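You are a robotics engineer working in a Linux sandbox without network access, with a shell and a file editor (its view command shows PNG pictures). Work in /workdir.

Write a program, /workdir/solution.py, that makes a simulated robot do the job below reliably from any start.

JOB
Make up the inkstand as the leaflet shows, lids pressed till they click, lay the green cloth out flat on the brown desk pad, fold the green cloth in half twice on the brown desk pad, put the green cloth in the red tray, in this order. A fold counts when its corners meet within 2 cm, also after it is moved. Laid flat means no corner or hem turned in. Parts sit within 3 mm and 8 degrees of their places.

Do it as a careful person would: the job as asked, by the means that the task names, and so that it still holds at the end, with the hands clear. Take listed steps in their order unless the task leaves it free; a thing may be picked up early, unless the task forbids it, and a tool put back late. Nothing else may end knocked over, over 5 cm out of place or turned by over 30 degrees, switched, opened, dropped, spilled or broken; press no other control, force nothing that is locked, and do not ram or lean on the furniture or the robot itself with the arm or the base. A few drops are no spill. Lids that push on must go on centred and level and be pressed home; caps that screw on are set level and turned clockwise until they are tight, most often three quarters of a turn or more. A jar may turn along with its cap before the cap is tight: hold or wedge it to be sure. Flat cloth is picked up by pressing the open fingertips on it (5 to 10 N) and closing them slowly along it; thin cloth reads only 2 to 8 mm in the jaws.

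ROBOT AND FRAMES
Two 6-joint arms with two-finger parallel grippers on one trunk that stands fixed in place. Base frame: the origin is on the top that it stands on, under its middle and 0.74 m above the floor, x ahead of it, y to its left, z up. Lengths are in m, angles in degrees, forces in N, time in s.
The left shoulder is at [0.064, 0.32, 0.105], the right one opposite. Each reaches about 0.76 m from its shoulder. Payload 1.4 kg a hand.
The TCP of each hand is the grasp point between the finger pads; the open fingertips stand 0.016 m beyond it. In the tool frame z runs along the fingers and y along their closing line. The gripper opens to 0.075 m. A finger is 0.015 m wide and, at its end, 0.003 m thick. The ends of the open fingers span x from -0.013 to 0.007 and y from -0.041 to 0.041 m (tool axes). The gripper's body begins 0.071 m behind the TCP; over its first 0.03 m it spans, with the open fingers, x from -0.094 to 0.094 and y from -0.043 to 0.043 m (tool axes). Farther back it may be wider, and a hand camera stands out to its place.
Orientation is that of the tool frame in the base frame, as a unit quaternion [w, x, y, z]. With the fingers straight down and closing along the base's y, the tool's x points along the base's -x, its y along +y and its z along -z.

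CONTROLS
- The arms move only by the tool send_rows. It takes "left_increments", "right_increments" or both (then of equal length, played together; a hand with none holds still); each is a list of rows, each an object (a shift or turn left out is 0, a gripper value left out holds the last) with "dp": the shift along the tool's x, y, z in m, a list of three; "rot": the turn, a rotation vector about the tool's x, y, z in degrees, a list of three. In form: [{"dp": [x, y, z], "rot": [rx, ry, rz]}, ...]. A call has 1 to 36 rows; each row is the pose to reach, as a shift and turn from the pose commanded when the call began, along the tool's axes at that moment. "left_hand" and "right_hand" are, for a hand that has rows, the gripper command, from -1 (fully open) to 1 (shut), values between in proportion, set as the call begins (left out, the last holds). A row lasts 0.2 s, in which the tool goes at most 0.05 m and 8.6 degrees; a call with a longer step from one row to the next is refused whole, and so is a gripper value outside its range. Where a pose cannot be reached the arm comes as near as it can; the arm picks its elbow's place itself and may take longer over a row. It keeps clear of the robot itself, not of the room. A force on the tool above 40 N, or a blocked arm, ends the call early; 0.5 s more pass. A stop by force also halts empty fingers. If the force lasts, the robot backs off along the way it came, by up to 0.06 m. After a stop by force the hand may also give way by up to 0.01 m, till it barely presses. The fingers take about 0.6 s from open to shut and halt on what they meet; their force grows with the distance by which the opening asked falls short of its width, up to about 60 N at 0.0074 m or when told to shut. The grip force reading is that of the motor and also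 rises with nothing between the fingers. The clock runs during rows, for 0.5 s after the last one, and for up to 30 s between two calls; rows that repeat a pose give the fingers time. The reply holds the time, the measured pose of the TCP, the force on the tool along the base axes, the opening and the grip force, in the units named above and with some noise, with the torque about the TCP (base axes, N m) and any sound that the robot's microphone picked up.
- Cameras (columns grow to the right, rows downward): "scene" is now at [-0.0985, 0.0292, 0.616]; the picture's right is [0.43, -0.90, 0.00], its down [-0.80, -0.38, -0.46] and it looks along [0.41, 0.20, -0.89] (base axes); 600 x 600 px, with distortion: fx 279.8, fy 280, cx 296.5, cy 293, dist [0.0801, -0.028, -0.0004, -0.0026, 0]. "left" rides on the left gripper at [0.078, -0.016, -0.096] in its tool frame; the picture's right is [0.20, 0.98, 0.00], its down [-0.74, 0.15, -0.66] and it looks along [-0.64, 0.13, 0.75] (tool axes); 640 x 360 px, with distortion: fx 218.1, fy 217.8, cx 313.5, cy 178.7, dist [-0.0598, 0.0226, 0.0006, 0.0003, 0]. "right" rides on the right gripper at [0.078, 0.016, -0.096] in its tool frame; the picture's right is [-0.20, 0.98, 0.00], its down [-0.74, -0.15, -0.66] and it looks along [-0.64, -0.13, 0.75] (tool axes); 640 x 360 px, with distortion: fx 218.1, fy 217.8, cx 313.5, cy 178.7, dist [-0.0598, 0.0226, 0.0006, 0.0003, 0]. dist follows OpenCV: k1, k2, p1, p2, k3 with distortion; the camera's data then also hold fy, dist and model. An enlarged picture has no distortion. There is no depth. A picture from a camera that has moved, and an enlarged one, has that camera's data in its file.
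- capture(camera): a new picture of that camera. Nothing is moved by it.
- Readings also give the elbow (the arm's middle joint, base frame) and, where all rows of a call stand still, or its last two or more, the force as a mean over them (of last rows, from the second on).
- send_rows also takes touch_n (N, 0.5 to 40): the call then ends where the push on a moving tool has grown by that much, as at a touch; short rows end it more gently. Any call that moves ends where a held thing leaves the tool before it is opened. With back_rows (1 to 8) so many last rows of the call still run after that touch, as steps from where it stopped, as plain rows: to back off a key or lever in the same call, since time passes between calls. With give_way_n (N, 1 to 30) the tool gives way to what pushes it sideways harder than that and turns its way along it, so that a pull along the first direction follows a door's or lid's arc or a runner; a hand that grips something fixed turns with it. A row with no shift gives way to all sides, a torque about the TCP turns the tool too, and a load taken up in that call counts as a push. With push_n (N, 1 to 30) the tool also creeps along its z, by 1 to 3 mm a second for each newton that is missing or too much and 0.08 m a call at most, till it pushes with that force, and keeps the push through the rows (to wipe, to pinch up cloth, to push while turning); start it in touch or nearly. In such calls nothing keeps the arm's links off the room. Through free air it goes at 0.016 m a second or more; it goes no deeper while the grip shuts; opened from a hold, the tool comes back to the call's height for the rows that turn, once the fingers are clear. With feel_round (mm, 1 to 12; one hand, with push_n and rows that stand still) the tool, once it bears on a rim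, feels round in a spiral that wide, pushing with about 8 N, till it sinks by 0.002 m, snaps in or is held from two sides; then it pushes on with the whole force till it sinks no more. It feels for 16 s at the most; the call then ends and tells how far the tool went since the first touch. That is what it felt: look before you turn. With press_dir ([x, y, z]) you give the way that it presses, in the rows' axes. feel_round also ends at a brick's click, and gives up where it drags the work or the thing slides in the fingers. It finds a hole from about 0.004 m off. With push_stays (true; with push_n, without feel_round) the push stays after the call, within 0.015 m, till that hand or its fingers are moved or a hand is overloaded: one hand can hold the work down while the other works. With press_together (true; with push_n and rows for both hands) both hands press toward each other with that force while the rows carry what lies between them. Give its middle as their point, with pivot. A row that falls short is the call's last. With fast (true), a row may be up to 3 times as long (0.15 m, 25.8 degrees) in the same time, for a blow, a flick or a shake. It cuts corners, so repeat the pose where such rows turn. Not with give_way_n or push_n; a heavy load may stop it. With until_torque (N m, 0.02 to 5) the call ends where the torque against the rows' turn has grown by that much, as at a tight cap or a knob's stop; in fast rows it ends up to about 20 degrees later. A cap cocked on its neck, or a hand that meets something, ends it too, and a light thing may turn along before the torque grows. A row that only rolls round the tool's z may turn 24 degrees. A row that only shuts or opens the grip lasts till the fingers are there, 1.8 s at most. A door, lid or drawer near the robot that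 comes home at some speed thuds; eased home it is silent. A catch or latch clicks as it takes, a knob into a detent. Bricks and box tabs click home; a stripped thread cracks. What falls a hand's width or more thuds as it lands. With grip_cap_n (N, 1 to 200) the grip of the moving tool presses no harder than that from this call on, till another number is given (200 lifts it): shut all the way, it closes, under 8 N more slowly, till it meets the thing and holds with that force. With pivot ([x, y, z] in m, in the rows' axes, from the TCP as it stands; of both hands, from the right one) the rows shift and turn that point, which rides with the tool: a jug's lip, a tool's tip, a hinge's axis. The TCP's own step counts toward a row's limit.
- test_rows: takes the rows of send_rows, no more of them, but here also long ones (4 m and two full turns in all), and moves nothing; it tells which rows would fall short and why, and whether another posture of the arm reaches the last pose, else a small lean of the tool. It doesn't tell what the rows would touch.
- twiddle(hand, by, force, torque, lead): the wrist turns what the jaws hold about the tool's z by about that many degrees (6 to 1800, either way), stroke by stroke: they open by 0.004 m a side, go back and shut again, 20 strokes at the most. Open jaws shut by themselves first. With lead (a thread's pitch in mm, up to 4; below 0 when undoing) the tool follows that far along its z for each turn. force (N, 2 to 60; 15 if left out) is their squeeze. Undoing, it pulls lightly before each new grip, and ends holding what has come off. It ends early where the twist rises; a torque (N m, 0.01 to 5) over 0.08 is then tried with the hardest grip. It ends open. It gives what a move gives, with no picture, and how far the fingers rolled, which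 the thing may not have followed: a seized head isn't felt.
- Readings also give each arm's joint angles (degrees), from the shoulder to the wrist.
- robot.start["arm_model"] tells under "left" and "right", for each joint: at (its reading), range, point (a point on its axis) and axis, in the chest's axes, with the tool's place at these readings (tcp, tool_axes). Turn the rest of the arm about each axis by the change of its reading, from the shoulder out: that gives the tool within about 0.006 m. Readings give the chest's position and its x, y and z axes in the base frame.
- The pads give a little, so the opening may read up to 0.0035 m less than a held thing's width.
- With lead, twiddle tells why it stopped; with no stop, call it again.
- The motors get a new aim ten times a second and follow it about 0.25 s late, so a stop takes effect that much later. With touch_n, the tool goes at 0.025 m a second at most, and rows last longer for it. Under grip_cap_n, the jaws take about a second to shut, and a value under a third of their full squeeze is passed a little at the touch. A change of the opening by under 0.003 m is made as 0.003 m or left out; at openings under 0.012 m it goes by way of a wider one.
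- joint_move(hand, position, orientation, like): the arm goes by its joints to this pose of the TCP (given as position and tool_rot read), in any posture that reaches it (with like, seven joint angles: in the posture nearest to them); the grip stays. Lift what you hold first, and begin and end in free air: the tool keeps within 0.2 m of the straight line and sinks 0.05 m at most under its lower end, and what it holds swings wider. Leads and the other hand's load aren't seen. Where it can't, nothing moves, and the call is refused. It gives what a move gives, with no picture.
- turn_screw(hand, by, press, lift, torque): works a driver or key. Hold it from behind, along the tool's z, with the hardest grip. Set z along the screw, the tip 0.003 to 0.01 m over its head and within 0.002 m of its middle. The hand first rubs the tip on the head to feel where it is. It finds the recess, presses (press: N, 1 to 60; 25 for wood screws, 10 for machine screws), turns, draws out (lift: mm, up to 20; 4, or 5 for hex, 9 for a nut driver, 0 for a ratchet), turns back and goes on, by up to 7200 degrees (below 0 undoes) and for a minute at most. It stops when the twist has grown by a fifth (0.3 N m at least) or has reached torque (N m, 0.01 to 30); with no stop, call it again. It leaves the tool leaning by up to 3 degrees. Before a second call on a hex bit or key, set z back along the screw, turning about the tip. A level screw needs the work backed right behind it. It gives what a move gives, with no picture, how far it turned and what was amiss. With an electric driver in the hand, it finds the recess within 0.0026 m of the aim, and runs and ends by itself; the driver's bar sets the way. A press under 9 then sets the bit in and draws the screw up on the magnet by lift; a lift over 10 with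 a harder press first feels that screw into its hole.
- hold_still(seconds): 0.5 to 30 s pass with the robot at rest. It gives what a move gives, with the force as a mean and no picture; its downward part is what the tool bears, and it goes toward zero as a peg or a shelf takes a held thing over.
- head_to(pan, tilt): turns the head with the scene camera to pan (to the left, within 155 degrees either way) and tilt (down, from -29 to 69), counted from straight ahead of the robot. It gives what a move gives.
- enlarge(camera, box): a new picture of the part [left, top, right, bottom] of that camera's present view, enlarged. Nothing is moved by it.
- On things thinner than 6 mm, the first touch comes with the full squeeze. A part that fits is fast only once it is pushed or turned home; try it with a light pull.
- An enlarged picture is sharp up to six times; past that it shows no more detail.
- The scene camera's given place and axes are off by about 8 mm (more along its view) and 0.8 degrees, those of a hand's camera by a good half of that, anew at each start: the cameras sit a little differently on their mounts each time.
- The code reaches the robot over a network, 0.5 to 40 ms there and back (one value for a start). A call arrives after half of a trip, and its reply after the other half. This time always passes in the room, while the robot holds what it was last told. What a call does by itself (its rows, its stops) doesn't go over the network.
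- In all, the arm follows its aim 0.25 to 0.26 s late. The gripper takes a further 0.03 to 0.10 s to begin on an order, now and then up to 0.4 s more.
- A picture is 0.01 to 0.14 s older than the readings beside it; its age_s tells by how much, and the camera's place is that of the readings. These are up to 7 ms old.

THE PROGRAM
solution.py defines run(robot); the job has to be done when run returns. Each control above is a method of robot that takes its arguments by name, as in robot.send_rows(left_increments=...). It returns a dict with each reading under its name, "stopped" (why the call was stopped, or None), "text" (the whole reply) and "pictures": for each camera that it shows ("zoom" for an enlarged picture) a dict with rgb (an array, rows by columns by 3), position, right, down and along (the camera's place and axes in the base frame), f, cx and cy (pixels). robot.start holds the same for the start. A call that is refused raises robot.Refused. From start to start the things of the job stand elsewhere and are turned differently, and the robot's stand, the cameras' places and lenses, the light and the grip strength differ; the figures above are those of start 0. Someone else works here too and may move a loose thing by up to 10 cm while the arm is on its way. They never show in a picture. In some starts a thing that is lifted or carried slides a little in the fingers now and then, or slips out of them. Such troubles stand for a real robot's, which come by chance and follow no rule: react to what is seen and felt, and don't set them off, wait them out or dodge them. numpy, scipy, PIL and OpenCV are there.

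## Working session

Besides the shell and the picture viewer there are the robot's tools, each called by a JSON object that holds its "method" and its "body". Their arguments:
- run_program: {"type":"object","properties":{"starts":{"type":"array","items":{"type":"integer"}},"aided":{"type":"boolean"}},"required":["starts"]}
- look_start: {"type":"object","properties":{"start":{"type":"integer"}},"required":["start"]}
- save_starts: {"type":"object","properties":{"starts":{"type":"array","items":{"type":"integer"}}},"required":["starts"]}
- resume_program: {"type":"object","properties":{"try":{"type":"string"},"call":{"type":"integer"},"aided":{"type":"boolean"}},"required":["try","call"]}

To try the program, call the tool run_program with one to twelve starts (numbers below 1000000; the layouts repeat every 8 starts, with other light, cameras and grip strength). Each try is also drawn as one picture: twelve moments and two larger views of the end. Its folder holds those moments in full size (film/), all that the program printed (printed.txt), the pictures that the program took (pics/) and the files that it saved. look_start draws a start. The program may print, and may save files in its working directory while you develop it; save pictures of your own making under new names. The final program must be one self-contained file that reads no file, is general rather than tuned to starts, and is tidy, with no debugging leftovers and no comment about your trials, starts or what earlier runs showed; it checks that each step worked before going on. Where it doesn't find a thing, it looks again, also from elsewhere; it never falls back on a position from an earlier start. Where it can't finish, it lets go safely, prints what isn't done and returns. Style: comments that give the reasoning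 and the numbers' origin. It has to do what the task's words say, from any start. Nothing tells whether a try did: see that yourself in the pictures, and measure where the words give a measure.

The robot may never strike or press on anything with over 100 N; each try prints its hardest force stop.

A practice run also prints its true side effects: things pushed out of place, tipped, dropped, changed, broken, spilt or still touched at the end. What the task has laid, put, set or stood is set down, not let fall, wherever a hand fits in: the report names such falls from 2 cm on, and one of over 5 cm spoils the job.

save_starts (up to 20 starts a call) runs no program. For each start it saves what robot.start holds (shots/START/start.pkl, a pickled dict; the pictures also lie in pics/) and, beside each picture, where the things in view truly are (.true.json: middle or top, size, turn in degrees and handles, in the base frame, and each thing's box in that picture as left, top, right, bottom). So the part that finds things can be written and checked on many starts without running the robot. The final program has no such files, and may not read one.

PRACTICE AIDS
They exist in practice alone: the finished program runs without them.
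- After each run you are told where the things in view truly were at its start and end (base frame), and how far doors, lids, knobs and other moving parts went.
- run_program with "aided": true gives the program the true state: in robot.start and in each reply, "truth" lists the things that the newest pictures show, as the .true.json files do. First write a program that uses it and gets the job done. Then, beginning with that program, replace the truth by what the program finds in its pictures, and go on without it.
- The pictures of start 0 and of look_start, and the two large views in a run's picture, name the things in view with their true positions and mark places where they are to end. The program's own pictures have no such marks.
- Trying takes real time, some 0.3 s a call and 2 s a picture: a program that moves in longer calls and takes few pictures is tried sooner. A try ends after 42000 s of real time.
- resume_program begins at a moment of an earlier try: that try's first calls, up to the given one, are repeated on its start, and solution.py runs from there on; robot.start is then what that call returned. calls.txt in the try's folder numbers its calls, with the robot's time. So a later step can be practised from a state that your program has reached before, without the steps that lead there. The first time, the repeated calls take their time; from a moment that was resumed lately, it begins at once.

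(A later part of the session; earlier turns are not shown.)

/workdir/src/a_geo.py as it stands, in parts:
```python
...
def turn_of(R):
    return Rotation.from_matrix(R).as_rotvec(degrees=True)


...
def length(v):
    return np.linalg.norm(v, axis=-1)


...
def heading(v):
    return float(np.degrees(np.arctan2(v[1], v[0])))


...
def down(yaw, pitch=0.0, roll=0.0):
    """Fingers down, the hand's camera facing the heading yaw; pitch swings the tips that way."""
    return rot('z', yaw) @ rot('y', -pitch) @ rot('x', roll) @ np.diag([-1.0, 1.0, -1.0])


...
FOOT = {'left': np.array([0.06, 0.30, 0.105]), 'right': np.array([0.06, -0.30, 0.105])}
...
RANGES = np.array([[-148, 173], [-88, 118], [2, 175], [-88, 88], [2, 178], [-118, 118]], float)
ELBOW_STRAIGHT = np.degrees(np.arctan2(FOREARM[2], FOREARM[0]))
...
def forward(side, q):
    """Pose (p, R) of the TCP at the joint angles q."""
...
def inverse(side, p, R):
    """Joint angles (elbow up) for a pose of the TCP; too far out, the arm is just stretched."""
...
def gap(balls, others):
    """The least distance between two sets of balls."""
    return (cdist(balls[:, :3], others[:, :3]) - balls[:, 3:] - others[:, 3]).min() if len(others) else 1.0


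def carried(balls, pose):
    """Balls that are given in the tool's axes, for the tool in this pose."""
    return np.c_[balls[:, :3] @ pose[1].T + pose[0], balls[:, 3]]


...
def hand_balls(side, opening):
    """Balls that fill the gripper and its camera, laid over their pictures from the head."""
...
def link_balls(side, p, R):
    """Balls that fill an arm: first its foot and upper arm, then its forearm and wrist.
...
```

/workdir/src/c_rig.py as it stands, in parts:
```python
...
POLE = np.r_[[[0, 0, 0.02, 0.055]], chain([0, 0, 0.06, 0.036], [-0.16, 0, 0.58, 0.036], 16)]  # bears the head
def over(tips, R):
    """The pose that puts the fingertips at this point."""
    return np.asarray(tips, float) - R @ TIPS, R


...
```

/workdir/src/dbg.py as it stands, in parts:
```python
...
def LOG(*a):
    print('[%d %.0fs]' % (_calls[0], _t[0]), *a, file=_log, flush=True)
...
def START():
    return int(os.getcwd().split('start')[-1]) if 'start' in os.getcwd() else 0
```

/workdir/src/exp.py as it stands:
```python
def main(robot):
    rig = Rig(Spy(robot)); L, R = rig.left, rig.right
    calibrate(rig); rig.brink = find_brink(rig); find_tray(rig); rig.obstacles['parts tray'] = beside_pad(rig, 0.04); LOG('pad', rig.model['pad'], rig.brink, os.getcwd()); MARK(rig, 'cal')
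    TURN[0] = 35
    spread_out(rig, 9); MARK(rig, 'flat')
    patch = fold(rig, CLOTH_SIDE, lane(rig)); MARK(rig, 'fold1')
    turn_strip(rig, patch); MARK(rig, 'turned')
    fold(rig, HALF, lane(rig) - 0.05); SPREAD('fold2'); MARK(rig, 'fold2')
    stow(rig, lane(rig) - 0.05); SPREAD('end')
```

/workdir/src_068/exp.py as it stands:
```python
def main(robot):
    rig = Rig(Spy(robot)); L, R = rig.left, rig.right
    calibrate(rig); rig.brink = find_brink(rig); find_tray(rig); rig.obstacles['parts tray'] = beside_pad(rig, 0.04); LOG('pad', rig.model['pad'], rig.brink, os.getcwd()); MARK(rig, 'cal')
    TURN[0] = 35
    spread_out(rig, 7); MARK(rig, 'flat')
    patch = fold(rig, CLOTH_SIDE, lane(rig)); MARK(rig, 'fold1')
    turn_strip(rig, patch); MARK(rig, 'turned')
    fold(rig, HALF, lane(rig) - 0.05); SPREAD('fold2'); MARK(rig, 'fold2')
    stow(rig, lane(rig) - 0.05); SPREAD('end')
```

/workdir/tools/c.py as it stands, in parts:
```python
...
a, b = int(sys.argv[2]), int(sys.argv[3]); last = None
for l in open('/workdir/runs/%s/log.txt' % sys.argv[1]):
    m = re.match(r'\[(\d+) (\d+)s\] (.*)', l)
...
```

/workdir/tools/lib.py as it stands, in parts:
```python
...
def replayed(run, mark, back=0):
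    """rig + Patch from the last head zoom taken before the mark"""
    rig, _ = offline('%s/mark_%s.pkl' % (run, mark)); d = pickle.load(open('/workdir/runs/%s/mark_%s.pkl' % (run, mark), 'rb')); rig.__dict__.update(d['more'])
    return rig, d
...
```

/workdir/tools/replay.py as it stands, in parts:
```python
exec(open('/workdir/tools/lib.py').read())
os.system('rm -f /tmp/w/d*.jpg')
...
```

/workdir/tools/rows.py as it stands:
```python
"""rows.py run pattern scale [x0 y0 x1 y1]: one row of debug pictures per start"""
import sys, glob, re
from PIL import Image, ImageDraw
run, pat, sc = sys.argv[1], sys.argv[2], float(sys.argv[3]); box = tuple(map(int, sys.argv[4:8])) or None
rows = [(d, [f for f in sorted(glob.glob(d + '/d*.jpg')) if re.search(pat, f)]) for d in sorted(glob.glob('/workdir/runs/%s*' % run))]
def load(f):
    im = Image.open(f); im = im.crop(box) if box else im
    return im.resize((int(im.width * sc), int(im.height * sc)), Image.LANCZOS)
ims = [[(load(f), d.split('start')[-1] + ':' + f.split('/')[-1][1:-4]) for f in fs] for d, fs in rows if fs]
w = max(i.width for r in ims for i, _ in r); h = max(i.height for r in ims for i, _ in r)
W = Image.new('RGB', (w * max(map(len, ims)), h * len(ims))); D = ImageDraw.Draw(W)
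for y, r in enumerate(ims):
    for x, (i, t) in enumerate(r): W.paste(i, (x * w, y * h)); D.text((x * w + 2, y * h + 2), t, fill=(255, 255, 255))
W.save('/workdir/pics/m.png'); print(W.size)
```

```bash
cd /workdir && cat src/a_geo.py && cat tools/lib.py
```

```text
import contextlib
import copy
import functools
import itertools
import re

import cv2
import numpy as np
from scipy import ndimage
from scipy.spatial.distance import cdist
from scipy.spatial.transform import Rotation


class Trouble(Exception):
    """A step has not gone as it should."""


# ---------------------------------------------------------------- geometry

UP = np.array([0.0, 0.0, 1.0])


def rot(axis, degrees):
    c, s = np.cos(np.radians(degrees)), np.sin(np.radians(degrees))
    if axis == 'x':
        return np.array([[1, 0, 0], [0, c, -s], [0, s, c]])
    if axis == 'y':
        return np.array([[c, 0, s], [0, 1, 0], [-s, 0, c]])
    return np.array([[c, -s, 0], [s, c, 0], [0, 0, 1]])


def turn(vector):
    return Rotation.from_rotvec(np.array(vector, float), degrees=True).as_matrix()


def turn_of(R):
    return Rotation.from_matrix(R).as_rotvec(degrees=True)


def wrap(angle, period=360.0):
    return (angle + period / 2) % period - period / 2


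def length(v):
    return np.linalg.norm(v, axis=-1)


def unit(v):
    return v / np.maximum(length(v), 1e-12)[..., None]


def heading(v):
    return float(np.degrees(np.arctan2(v[1], v[0])))


def toward(degrees):
    return np.array([np.cos(np.radians(degrees)), np.sin(np.radians(degrees))])


def at(xy, z):
    """Points of the desk's plane, raised to the height z."""
    xy = np.asarray(xy, float)[..., :2]
    return np.concatenate([xy, np.broadcast_to(z, xy.shape[:-1])[..., None]], -1)


def down(yaw, pitch=0.0, roll=0.0):
    """Fingers down, the hand's camera facing the heading yaw; pitch swings the tips that way."""
    return rot('z', yaw) @ rot('y', -pitch) @ rot('x', roll) @ np.diag([-1.0, 1.0, -1.0])


def pose_of(where):
    """The pose (p, R) of a place, which is (x, y, yaw) and may go on with z and tilts about x and y."""
    x, y, yaw, z, *tilts = np.r_[where, 0, 0, 0][:6]
    return np.array([x, y, z]), turn([*tilts, 0]) @ rot('z', yaw)


def placed(points, where):
    """Points given in a thing's own axes, for the thing standing at this place."""
    p, R = pose_of(where)
    return np.asarray(points, float) @ R.T + p


# -------------------------------------------------------------- kinematics

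# Link sizes and ranges as robot.start['arm_model'] gives them; its third joint does not move.
FOOT = {'left': np.array([0.06, 0.30, 0.105]), 'right': np.array([0.06, -0.30, 0.105])}
SHOULDER_OUT, UPPER_ARM, FOREARM, WRIST = 0.02, 0.264, np.array([0.245, 0.0, 0.06]), 0.074
TCP_FROM_WRIST = np.array([0.044, 0.0, 0.1663])
RANGES = np.array([[-148, 173], [-88, 118], [2, 175], [-88, 88], [2, 178], [-118, 118]], float)
ELBOW_STRAIGHT = np.degrees(np.arctan2(FOREARM[2], FOREARM[0]))
MIRROR = {'left': -1.0, 'right': 1.0}


def forward(side, q):
    """Pose (p, R) of the TCP at the joint angles q."""
    m = MIRROR[side]
    R = rot('z', m * q[0])
    p = FOOT[side] + R[:, 0] * SHOULDER_OUT
    for angle, link in ((q[1], [0, 0, UPPER_ARM]), (q[2] - 90, FOREARM), (q[3], [WRIST, 0, 0])):
        R = R @ rot('y', angle)
        p = p + R @ link
    R = R @ rot('z', m * (90 - q[4])) @ rot('x', m * q[5]) @ rot('y', 90)
    return p + R @ TCP_FROM_WRIST, R


def inverse(side, p, R):
    """Joint angles (elbow up) for a pose of the TCP; too far out, the arm is just stretched."""
    m = MIRROR[side]
    wrist = p - R @ TCP_FROM_WRIST - FOOT[side]
    azimuth = heading(wrist)
    R = rot('z', -azimuth) @ R
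    swing = np.degrees(np.arcsin(np.clip(R[1, 2], -1, 1)))
    pitch = wrap(heading([R[0, 2], -R[2, 2]]) - 90) + 90
    out = length(wrist[:2]) - SHOULDER_OUT - WRIST * np.cos(np.radians(pitch))
    up = wrist[2] + WRIST * np.sin(np.radians(pitch))
    span, fore = np.hypot(out, up), length(FOREARM)
    bend = np.arccos(np.clip((span ** 2 - UPPER_ARM ** 2 - fore ** 2) / (2 * UPPER_ARM * fore), -1, 1))
    lift = np.arccos(np.clip((span ** 2 + UPPER_ARM ** 2 - fore ** 2) / (2 * UPPER_ARM * span), -1, 1))
    shoulder, elbow = np.degrees(np.arctan2(out, up) - lift), np.degrees(bend) + ELBOW_STRAIGHT
    roll = heading(((rot('y', pitch) @ rot('z', swing)).T @ R[:, 1])[1:])
    return np.array([m * azimuth, shoulder, elbow, pitch - shoulder - elbow + 90, 90 - m * swing, m * roll])


def chain(a, b, n):
    """A row of n balls (x, y, z, radius) from the ball a to the ball b."""
    return np.add(a, np.outer(np.arange(n) / max(n - 1, 1), np.subtract(b, a)))


def gap(balls, others):
    """The least distance between two sets of balls."""
    return (cdist(balls[:, :3], others[:, :3]) - balls[:, 3:] - others[:, 3]).min() if len(others) else 1.0


def carried(balls, pose):
    """Balls that are given in the tool's axes, for the tool in this pose."""
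    return np.c_[balls[:, :3] @ pose[1].T + pose[0], balls[:, 3]]


@functools.lru_cache(None)
def hand_balls(side, opening):
    """Balls that fill the gripper and its camera, laid over their pictures from the head."""
    camera_y, jaw = MIRROR[side] * 0.016, opening / 2
    balls = [chain([0.078, camera_y, -0.096, 0.020], [0.078, camera_y, -0.096, 0.020], 1),
             chain([0.055, camera_y, -0.108, 0.010], [0.0, 0.0, -0.135, 0.010], 4),
             chain([-0.044, 0, -0.115, 0.036], [-0.044, 0, -0.175, 0.042], 3)]
    for s in (-1, 1):
        balls += [chain([-0.005, s * 0.028, -0.086, 0.017], [-0.080, s * 0.028, -0.086, 0.017], 5),
                  chain([0.001, s * (jaw + 0.003), 0.004, 0.005], [-0.004, s * (jaw + 0.014), -0.055, 0.014], 6),
                  chain([-0.012, s * (jaw + 0.003), -0.016, 0.004], [-0.045, s * (jaw + 0.008), -0.062, 0.010], 4)]
    return np.concatenate(balls)


def link_balls(side, p, R):
    """Balls that fill an arm: first its foot and upper arm, then its forearm and wrist.

    They are as wide as the room that the robot keeps clear of itself, as test_rows tells it.
    """
    q, (x, y, _) = inverse(side, p, R), FOOT[side]
    plane = rot('z', MIRROR[side] * q[0])
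    shoulder = FOOT[side] + plane[:, 0] * SHOULDER_OUT
    elbow = shoulder + plane @ rot('y', q[1]) @ [0, 0, UPPER_ARM]
    wrist = elbow + plane @ rot('y', q[1] + q[2] - 90) @ FOREARM
    return (np.r_[chain([x, y - 0.075, 0.03, 0.043], [x, y + 0.075, 0.03, 0.043], 7),
                  chain([x, y, 0.02, 0.06], [x, y, 0.08, 0.064], 3), chain([*shoulder, 0.046], [*elbow, 0.040], 9)],
            np.r_[chain([*elbow, 0.062], [*wrist, 0.056], 8),
                  chain([*wrist, 0.056], [*(p - R @ TCP_FROM_WRIST), 0.056], 3)])


# ----------------------------------------------------------- least squares

def jacobian(function, x, steps):
    base = function(x)
    return base, np.stack([(function(x + step) - base) / step.sum() for step in np.diag(steps)], -1)


def descend(misfit, x):
    """The nearest least-squares minimum of a function of some angles (degrees)."""
    for _ in range(25):
        r, J = jacobian(misfit, x, np.full(len(x), 0.2))
        step = -np.linalg.lstsq(J, r, rcond=None)[0]
        step *= min(1, 15 / max(length(step), 1e-9))
        step = min((step * share for share in (1, 0.4, 0.15, 0.05, 0)), key=lambda step: length(misfit(x + step)))
        x = x + step
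        if length(step) < 0.1:
            break
    return x


class Estimate:
    """Named groups of unknowns with priors, fitted to all observations by robust Gauss-Newton."""

    def __init__(self):
        self.slots, self.terms = {}, []
        self.x, self.prior, self.sd, self.cov = np.zeros(0), np.zeros(0), np.zeros(0), np.zeros((0, 0))

    def add(self, name, value, sd):
        old, sd = len(self.x), np.asarray(sd, float)
        value = np.broadcast_to(value, sd.shape)
        self.slots[name] = np.arange(old, old + len(sd))
        self.x, self.prior, self.sd = np.r_[self.x, value], np.r_[self.prior, value], np.r_[self.sd, sd]
        cov = np.diag(self.sd ** 2)
        cov[:old, :old] = self.cov
        self.cov = cov

    def __getitem__(self, name):
        return self.x[self.slots[name]]

    def index(self, names):
        return np.concatenate([self.slots[name] for name in names])

    def belief(self, names):
        i = self.index(names)
        return self.x[i], self.cov[np.ix_(i, i)]

    def observe(self, names, residual):
        """Take in one more observation; residual gives its misfit in standard deviations."""
        self.terms.append((self.index(names), residual))
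        for _ in range(12):
            H, g = np.diag(self.sd ** -2), (self.x - self.prior) * self.sd ** -2
            for i, term in self.terms:
                r, J = jacobian(term, self.x[i], self.sd[i] * 1e-3)
                weight = 1 / (1 + (r / max(1.5, 2 * np.median(np.abs(r)))) ** 2)
                H[np.ix_(i, i)] += J.T @ (J * weight[:, None])
                g[i] += J.T @ (r * weight)
            self.cov = np.linalg.inv(H)
            step = self.cov @ g
            self.x = self.x - step
            if np.abs(step / self.sd).max() < 0.01:
                break


import glob, os, pickle, json, sys
os.makedirs('/tmp/w', exist_ok=True); os.chdir('/tmp/w')
for f in sorted(glob.glob('/workdir/src/[a-y]_*.py')) + ['/workdir/src/dbg.py']:
    exec(compile(open(f).read(), f, 'exec'))
def loadpic(path):
    d = json.load(open(path[:-4] + '.json')); d['rgb'] = np.array(Image.open(path).convert('RGB')); return d
class Fake:
    Refused = Exception
    def __init__(s, start): s.start = start
def offline(mark):
    d = pickle.load(open('/workdir/runs/' + mark, 'rb')); rig = Rig(Fake(d['start'])); m = rig.model
    m.slots, m.x, m.prior, m.sd, m.cov = d['model']; rig.head.__dict__ = d['head']
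    for a, s in zip((rig.left, rig.right), d['arms']):
        a.aim, a.opening, a.mount, a.lens.__dict__ = s; a.read = a.aim
    return rig, d['extra']
def show(ims, cols, name='m'):
    h = max(i.shape[0] for i in ims); w = max(i.shape[1] for i in ims); rows = -(-len(ims) // cols)
    W = np.zeros((h * rows, w * cols, 3), np.uint8)
    for k, i in enumerate(ims):
        i = np.clip(i, 0, 255); i = np.dstack([i] * 3) if i.ndim == 2 else i
        W[k // cols * h:k // cols * h + i.shape[0], k % cols * w:k % cols * w + i.shape[1]] = i
    Image.fromarray(W).save('/workdir/pics/%s.png' % name)
def replayed(run, mark, back=0):
    """rig + Patch from the last head zoom taken before the mark"""
    rig, _ = offline('%s/mark_%s.pkl' % (run, mark)); d = pickle.load(open('/workdir/runs/%s/mark_%s.pkl' % (run, mark), 'rb')); rig.__dict__.update(d['more'])
    return rig, d
def patch_from(rig, path, z=0.002):
    rig.look = lambda *a: rig.adopt(View(loadpic(path)))
    return Patch(rig, z)
def patch_jpg(f):
    im = np.zeros(CLOTH_PLAN.xy.shape[:2] + (3,), np.float32); im[...] = (170, 120, 80)
    im[::-1, ::-1][30:480, 70:620] = np.array(Image.open(f))
    marks = grown((im[..., 2] > im[..., 1] + 15) | (im[..., 1] > 175), 2)
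    rgb = cv2.inpaint(im.astype(np.uint8), marks.astype(np.uint8), 2, cv2.INPAINT_TELEA).astype(np.float32)
    m = ndimage.binary_opening(rgb[..., 1] > 1.03 * rgb[..., 0] + 2, iterations=1); m = ndimage.binary_fill_holes(ndimage.binary_closing(largest(m, m), iterations=2))
    P = Patch.__new__(Patch); P.trace(m, rgb[..., 1]); P.rgb = rgb; return P
```

```bash
cd /workdir && python3 tools/rows.py 069 '_q|_flat' 0.5 50 20 520 430
```

```text
(1645, 1640)
```

View /workdir/pics/m.png

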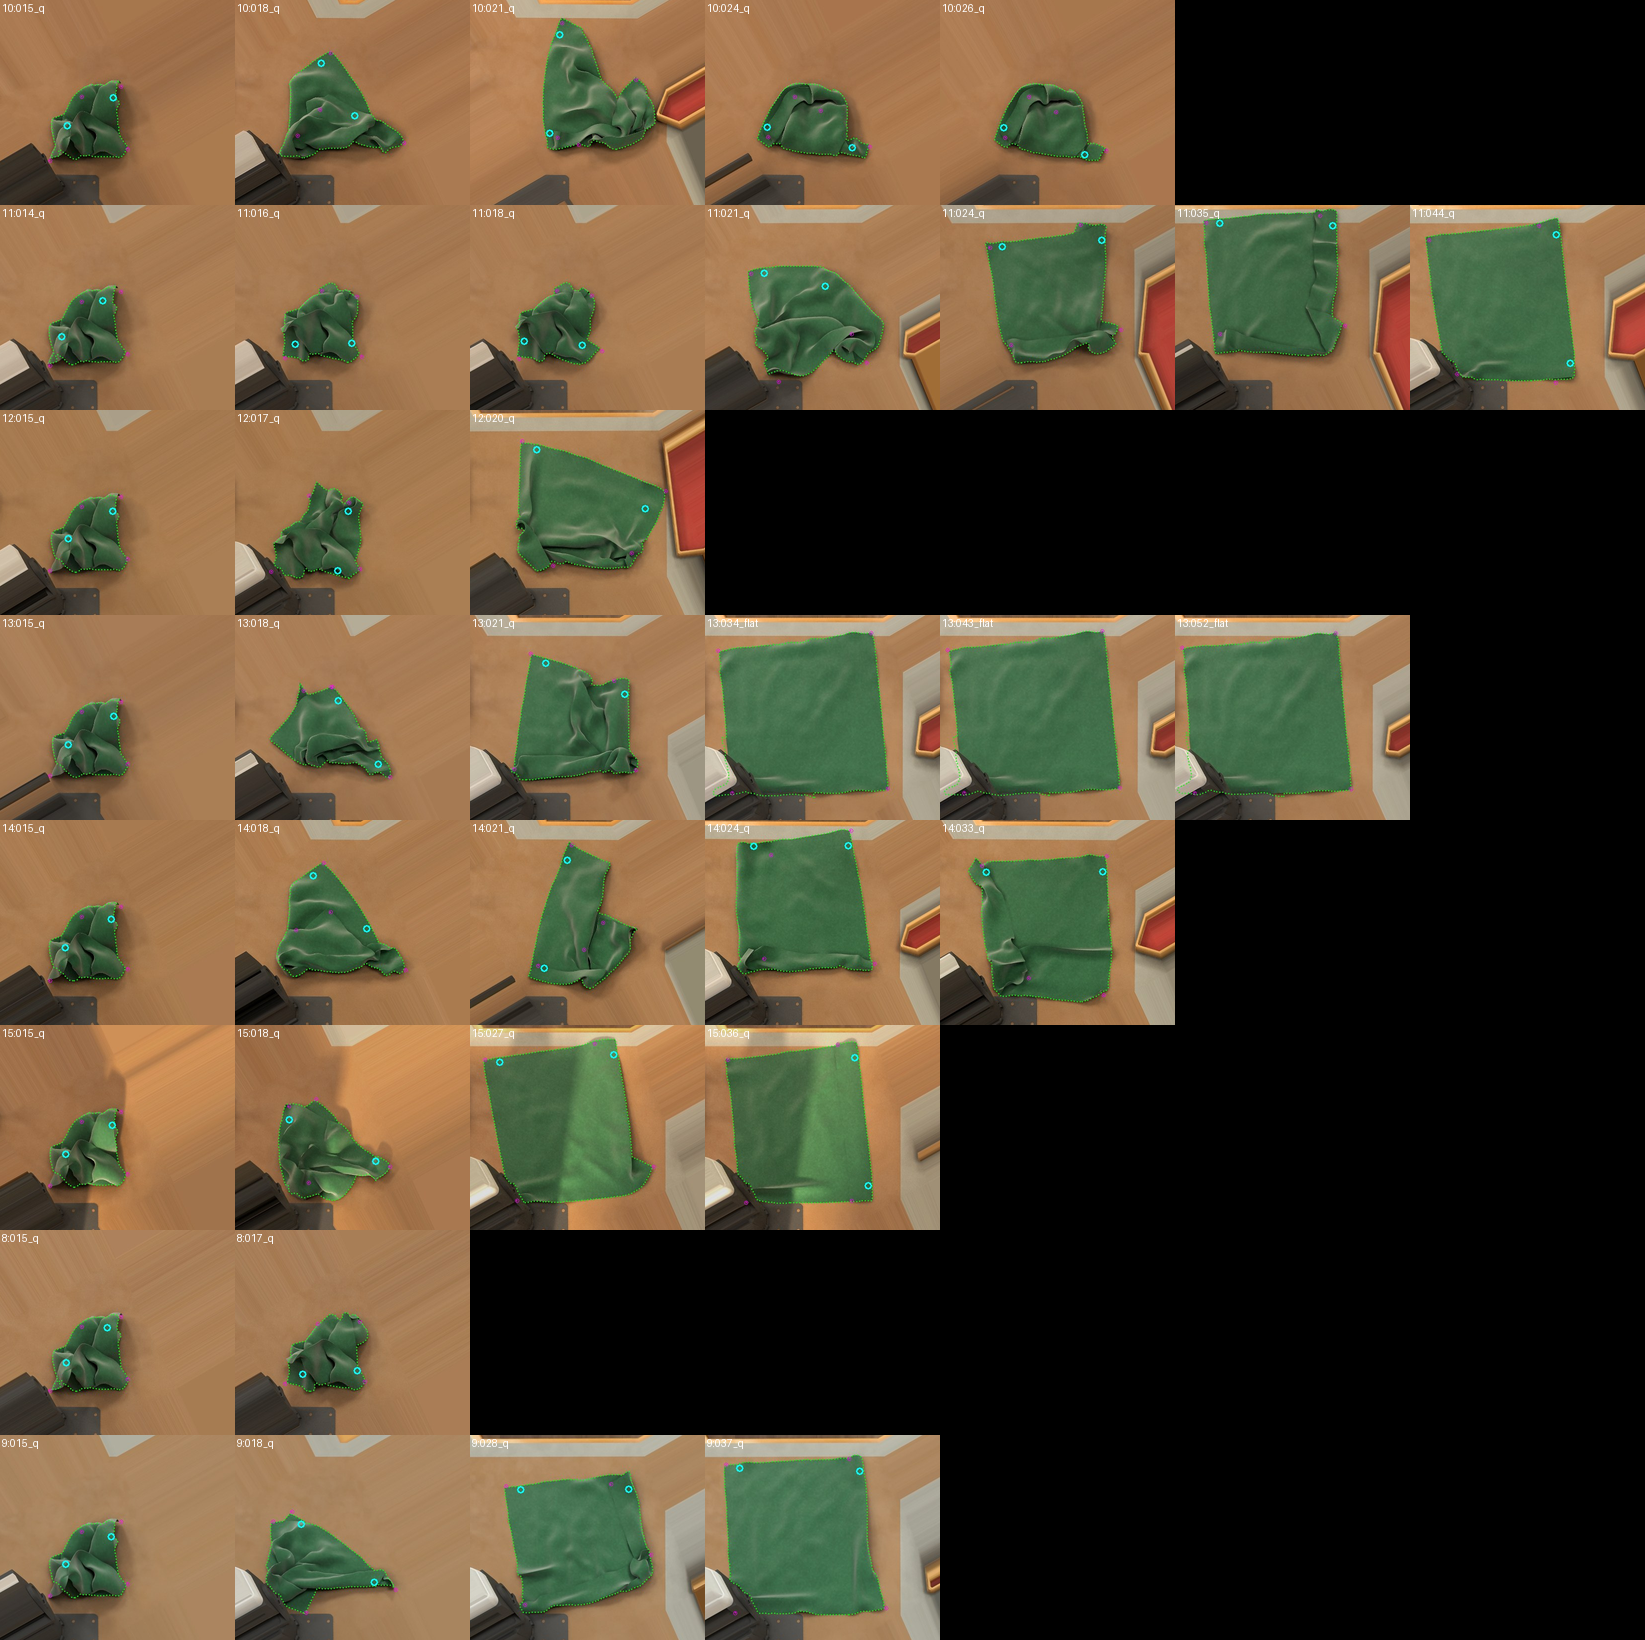

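```bash
cd /workdir && cat > /tmp/t10.py <<'E'
exec(open('/workdir/tools/lib.py').read())
import ast
for run in sorted(glob.glob('/workdir/runs/06[6-9]_start*')):
    run=run.split('/')[-1]
    try: rig,_=replayed(run,'cal')
    except Exception as e: continue
    lines=open('/workdir/runs/%s/log.txt'%run).read().split('\n')
    for k,l in enumerate(lines):
        if 'POSES' in l:
            P=ast.literal_eval(l.split('POSES')[1].strip())
            B=[]
            for side,(p,q,w) in zip(('left','right'),(P[:3],P[3:])):
                pose=(np.array(p),Rotation.from_quat(q[1:]+q[:1]).as_matrix())
                B.append([carried(hand_balls(side,w),pose),*link_balls(side,*pose)])
            G=np.array([[gap(a,b) for b in B[1]] for a in B[0]])
            i,j=np.unravel_index(G.argmin(),G.shape)
            a,b=B[0][i],B[1][j]; D=cdist(a[:,:3],b[:,:3])-a[:,3:]-b[:,3]; u,v=np.unravel_index(D.argmin(),D.shape)
            print(run, 'gap %.0f'%(G.min()*1000), 'L',['hand','upper','fore'][i],u,a[u].round(3),'R',['hand','upper','fore'][j],v,b[v].round(3), 'LEANT' if 'leant' in lines[k-1] else '')
E
python3 /tmp/t10.py
```

```text
069_start10 gap 40 L hand 0 [0.172 0.195 0.195 0.02 ] R fore 10 [0.188 0.08  0.197 0.056] LEANT
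069_start10 gap 40 L hand 0 [0.172 0.195 0.195 0.02 ] R fore 10 [0.188 0.08  0.197 0.056] 
069_start10 gap 40 L hand 0 [0.172 0.195 0.195 0.02 ] R fore 10 [0.187 0.08  0.198 0.056] 
069_start11 gap 24 L hand 0 [0.126 0.233 0.139 0.02 ] R hand 27 [0.144 0.183 0.109 0.017] 
069_start11 gap 38 L fore 2 [0.227 0.18  0.348 0.06 ] R fore 9 [0.133 0.062 0.315 0.056] 
069_start11 gap 40 L fore 1 [0.205 0.213 0.347 0.061] R fore 10 [0.14  0.082 0.288 0.056] 
069_start11 gap 40 L fore 1 [0.205 0.213 0.348 0.061] R fore 10 [0.139 0.082 0.291 0.056] 
069_start12 gap 36 L hand 0 [0.13  0.243 0.135 0.02 ] R fore 10 [0.159 0.144 0.178 0.056] 
069_start13 gap 28 L fore 9 [0.208 0.217 0.248 0.056] R fore 10 [0.132 0.1   0.236 0.056] 
069_start15 gap 27 L hand 0 [0.149 0.244 0.143 0.02 ] R hand 27 [0.144 0.185 0.119 0.017] 
069_start15 gap 25 L hand 0 [0.164 0.241 0.18  0.02 ] R hand 27 [0.145 0.185 0.161 0.017] 
069_start15 gap 40 L fore 2 [0.221 0.176 0.349 0.06 ] R fore 9 [0.121 0.06  0.317 0.056] 
069_start15 gap 40 L fore 1 [0.198 0.203 0.347 0.061] R fore 10 [0.125 0.076 0.287 0.056] 
069_start15 gap 41 L fore 1 [0.199 0.203 0.349 0.061] R fore 10 [0.125 0.077 0.288 0.056] 
069_start8 gap 24 L fore 6 [0.192 0.243 0.298 0.057] R fore 7 [0.134 0.12  0.309 0.056] LEANT
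```

```bash
cd /workdir && nproc && free -g | head -2 && grep -E "laid|flat area" runs/069_start13/log.txt runs/069_start12/log.txt runs/069_start8/log.txt | cut -c1-260; cat tools/b.sh; cat > /tmp/gen.py <<'E'
exec(open('/workdir/tools/lib.py').read())
seed=int(sys.argv[1]); rng=np.random.default_rng(seed)
st=pickle.load(open('/workdir/shots/%d/start.pkl'%seed,'rb'))
def pose0(side):
    w,x,y,z=st[side+'_tool_rot']; return np.array(st[side+'_position']),Rotation.from_quat([x,y,z,w]).as_matrix()
S=('left','right')
q0=np.array([inverse(s,*pose0(s)) for s in S])
W=0.004
def parts(s,q):
    p=forward(s,q); return [carried(hand_balls(s,W),p),*link_balls(s,*p)]
def own(P): return min(gap(P[0],P[1]),gap(np.r_[P[0],P[2]],POLE))
def G(q):
    P=[parts(s,a) for s,a in zip(S,q)]
    return gap(np.concatenate(P[0]),np.concatenate(P[1])), min(own(P[0]),own(P[1]))
def rand(s,box):
    while 1:
        t=np.array([rng.uniform(*box[0]),rng.uniform(*box[1]),rng.choice([0.0,rng.uniform(0,0.12),rng.uniform(0,0.33)])])
        out=heading(t[:2]-FOOT[s][:2]); R=down(out+rng.uniform(-110,110),rng.normal(10,22),rng.normal(0,22))
        pose=over(t,R); q=inverse(s,*pose)
        if (q>RANGES[:,0]+5).all() and (q<RANGES[:,1]-5).all() and length(forward(s,q)[0]-pose[0])<1e-4 and q[2]>ELBOW_STRAIGHT+12: return q
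out=[]
while len(out)<450:
    mode=int(rng.random()<0.2)
    box=[((0.08,0.48),(-0.1,0.42)),((0.1,0.48),(-0.2,0.33))] if not mode else [((0.05,0.3),(0.0,0.5)),((0.05,0.3),(-0.35,0.1))]
    a,b=(np.array([rand(s,x) for s,x in zip(S,box)]) for _ in range(2))
    ga,gb=G(a),G(b)
    if ga[0]<0.07 or ga[1]<0.04 or gb[mode]>-0.02: continue
    if min(min(np.array(G(q))-[0.06,0.025]) for q in np.linspace(q0,a,12))<0: continue
    Q=np.linspace(a,b,60); g=np.array([G(q) for q in Q])
    j=np.argmax(g[:,mode]<-0.018); i=max(0,np.argmax(g[:,mode]<(0.06,0.035)[mode])-1)
    if g[:j+1,1-mode].min()<(0.02,0.05)[mode]: continue
    Q=np.r_[np.linspace(q0,a,6)[1:],np.linspace(a,Q[i],4)[1:-1],np.linspace(Q[i],Q[j],29)]
    rows={}
    for k,s in enumerate(S):
        p0,R0=pose0(s); rows[s+'_increments']=[{'dp':(R0.T@(p-p0)).tolist(),'rot':turn_of(R0.T@R).tolist()} for p,R in (forward(s,q[k]) for q in Q)]
    if max(length(np.array(r['rot'])) for v in rows.values() for r in v)>170: continue
    out.append((mode,Q,rows))
pickle.dump(out,open('/workdir/tools/probe%d.pkl'%seed,'wb'))
E
for s in 0 1 2 3 4 5; do OMP_NUM_THREADS=1 python3 /tmp/gen.py $s & done; wait; ls -la tools/probe*
```

```text
2
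               total        used        free      shared  buff/cache   available
Mem:               3           0           3           0           0           3
runs/069_start13/log.txt:[250 423s] CLOTH laid [[0.457, 0.042, -0.062], [0.46, 0.341, -0.06], [0.198, 0.349, 0.001], [0.203, 0.038, 0.001]] 0.81 0.012 {}
runs/069_start13/log.txt:[268 462s] CLOTH 34 flat area 1.01 [[0.413, 0.067, 0.005], [0.378, 0.373, 0.001], [0.094, 0.345, 0.004], [0.102, 0.034, 0.001]] 0.96 0.019 {}
runs/069_start13/log.txt:[315 548s] CLOTH laid [[0.454, 0.052, -0.064], [0.462, 0.358, -0.055], [0.194, 0.353, 0.001], [0.203, 0.043, 0.001]] 0.83 0.008 {}
runs/069_start13/log.txt:[333 586s] CLOTH 43 flat area 1.01 [[0.417, 0.075, 0.003], [0.379, 0.384, 0.001], [0.094, 0.351, 0.004], [0.104, 0.041, 0.001]] 0.96 0.02 {}
runs/069_start13/log.txt:[380 674s] CLOTH laid [[0.453, 0.051, -0.063], [0.457, 0.36, -0.062], [0.199, 0.362, 0.001], [0.197, 0.051, 0.001]] 0.82 0.007 {}
runs/069_start13/log.txt:[399 714s] CLOTH 52 flat area 1.01 [[0.413, 0.078, 0.006], [0.384, 0.385, 0.001], [0.094, 0.36, 0.003], [0.101, 0.048, 0.001]] 0.96 0.018 {}
runs/069_start13/log.txt:[446 801s] CLOTH laid [[0.454, 0.05, -0.064], [0.459, 0.359, -0.061], [0.197, 0.357, 0.001], [0.199, 0.046, 0.001]] 0.82 0.007 {}
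runs/069_start12/log.txt:[210 351s] CLOTH laid [[0.474, 0.077, -0.048], [0.202, 0.043, 0.002], [0.199, 0.347, 0.001], [0.46, 0.341, -0.062]] 0.79 0.016 {}
runs/069_start8/log.txt:[248 407s] CLOTH laid [[0.453, 0.046, -0.062], [0.469, 0.352, -0.062], [0.199, 0.355, 0.001], [0.199, 0.047, 0.001]] 0.82 0.005 {}
#!/bin/bash
cd /workdir/src; cat [a-y]_*.py dbg.py ${1:-exp.py} > ../solution.py; python3 -m py_compile ../solution.py
-rw-r--r-- 1 agent agent 3864333 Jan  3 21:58 tools/probe0.pkl
-rw-r--r-- 1 agent agent 3864333 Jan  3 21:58 tools/probe1.pkl
-rw-r--r-- 1 agent agent 3864333 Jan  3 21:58 tools/probe2.pkl
-rw-r--r-- 1 agent agent 3864333 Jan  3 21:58 tools/probe3.pkl
-rw-r--r-- 1 agent agent 3864333 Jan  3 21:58 tools/probe4.pkl
-rw-r--r-- 1 agent agent 3864333 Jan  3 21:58 tools/probe5.pkl
```

```bash
cd /workdir && cp src/exp.py src/exp_cloth.txt && cat > src/exp_probe.txt <<'E'
def main(robot):
    out = []
    for mode, Q, rows in pickle.load(open('/workdir/tools/probe%d.pkl' % START(), 'rb')):
        try: text = robot.test_rows(**rows)['text']
        except robot.Refused as e: text = 'REFUSED ' + str(e)
        out.append((mode, Q, text))
        if len(out) < 6: LOG(mode, text)
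    pickle.dump(out, open('probe.pkl', 'wb'))
E
tools/b.sh exp_probe.txt
```

```text
(no output)
```

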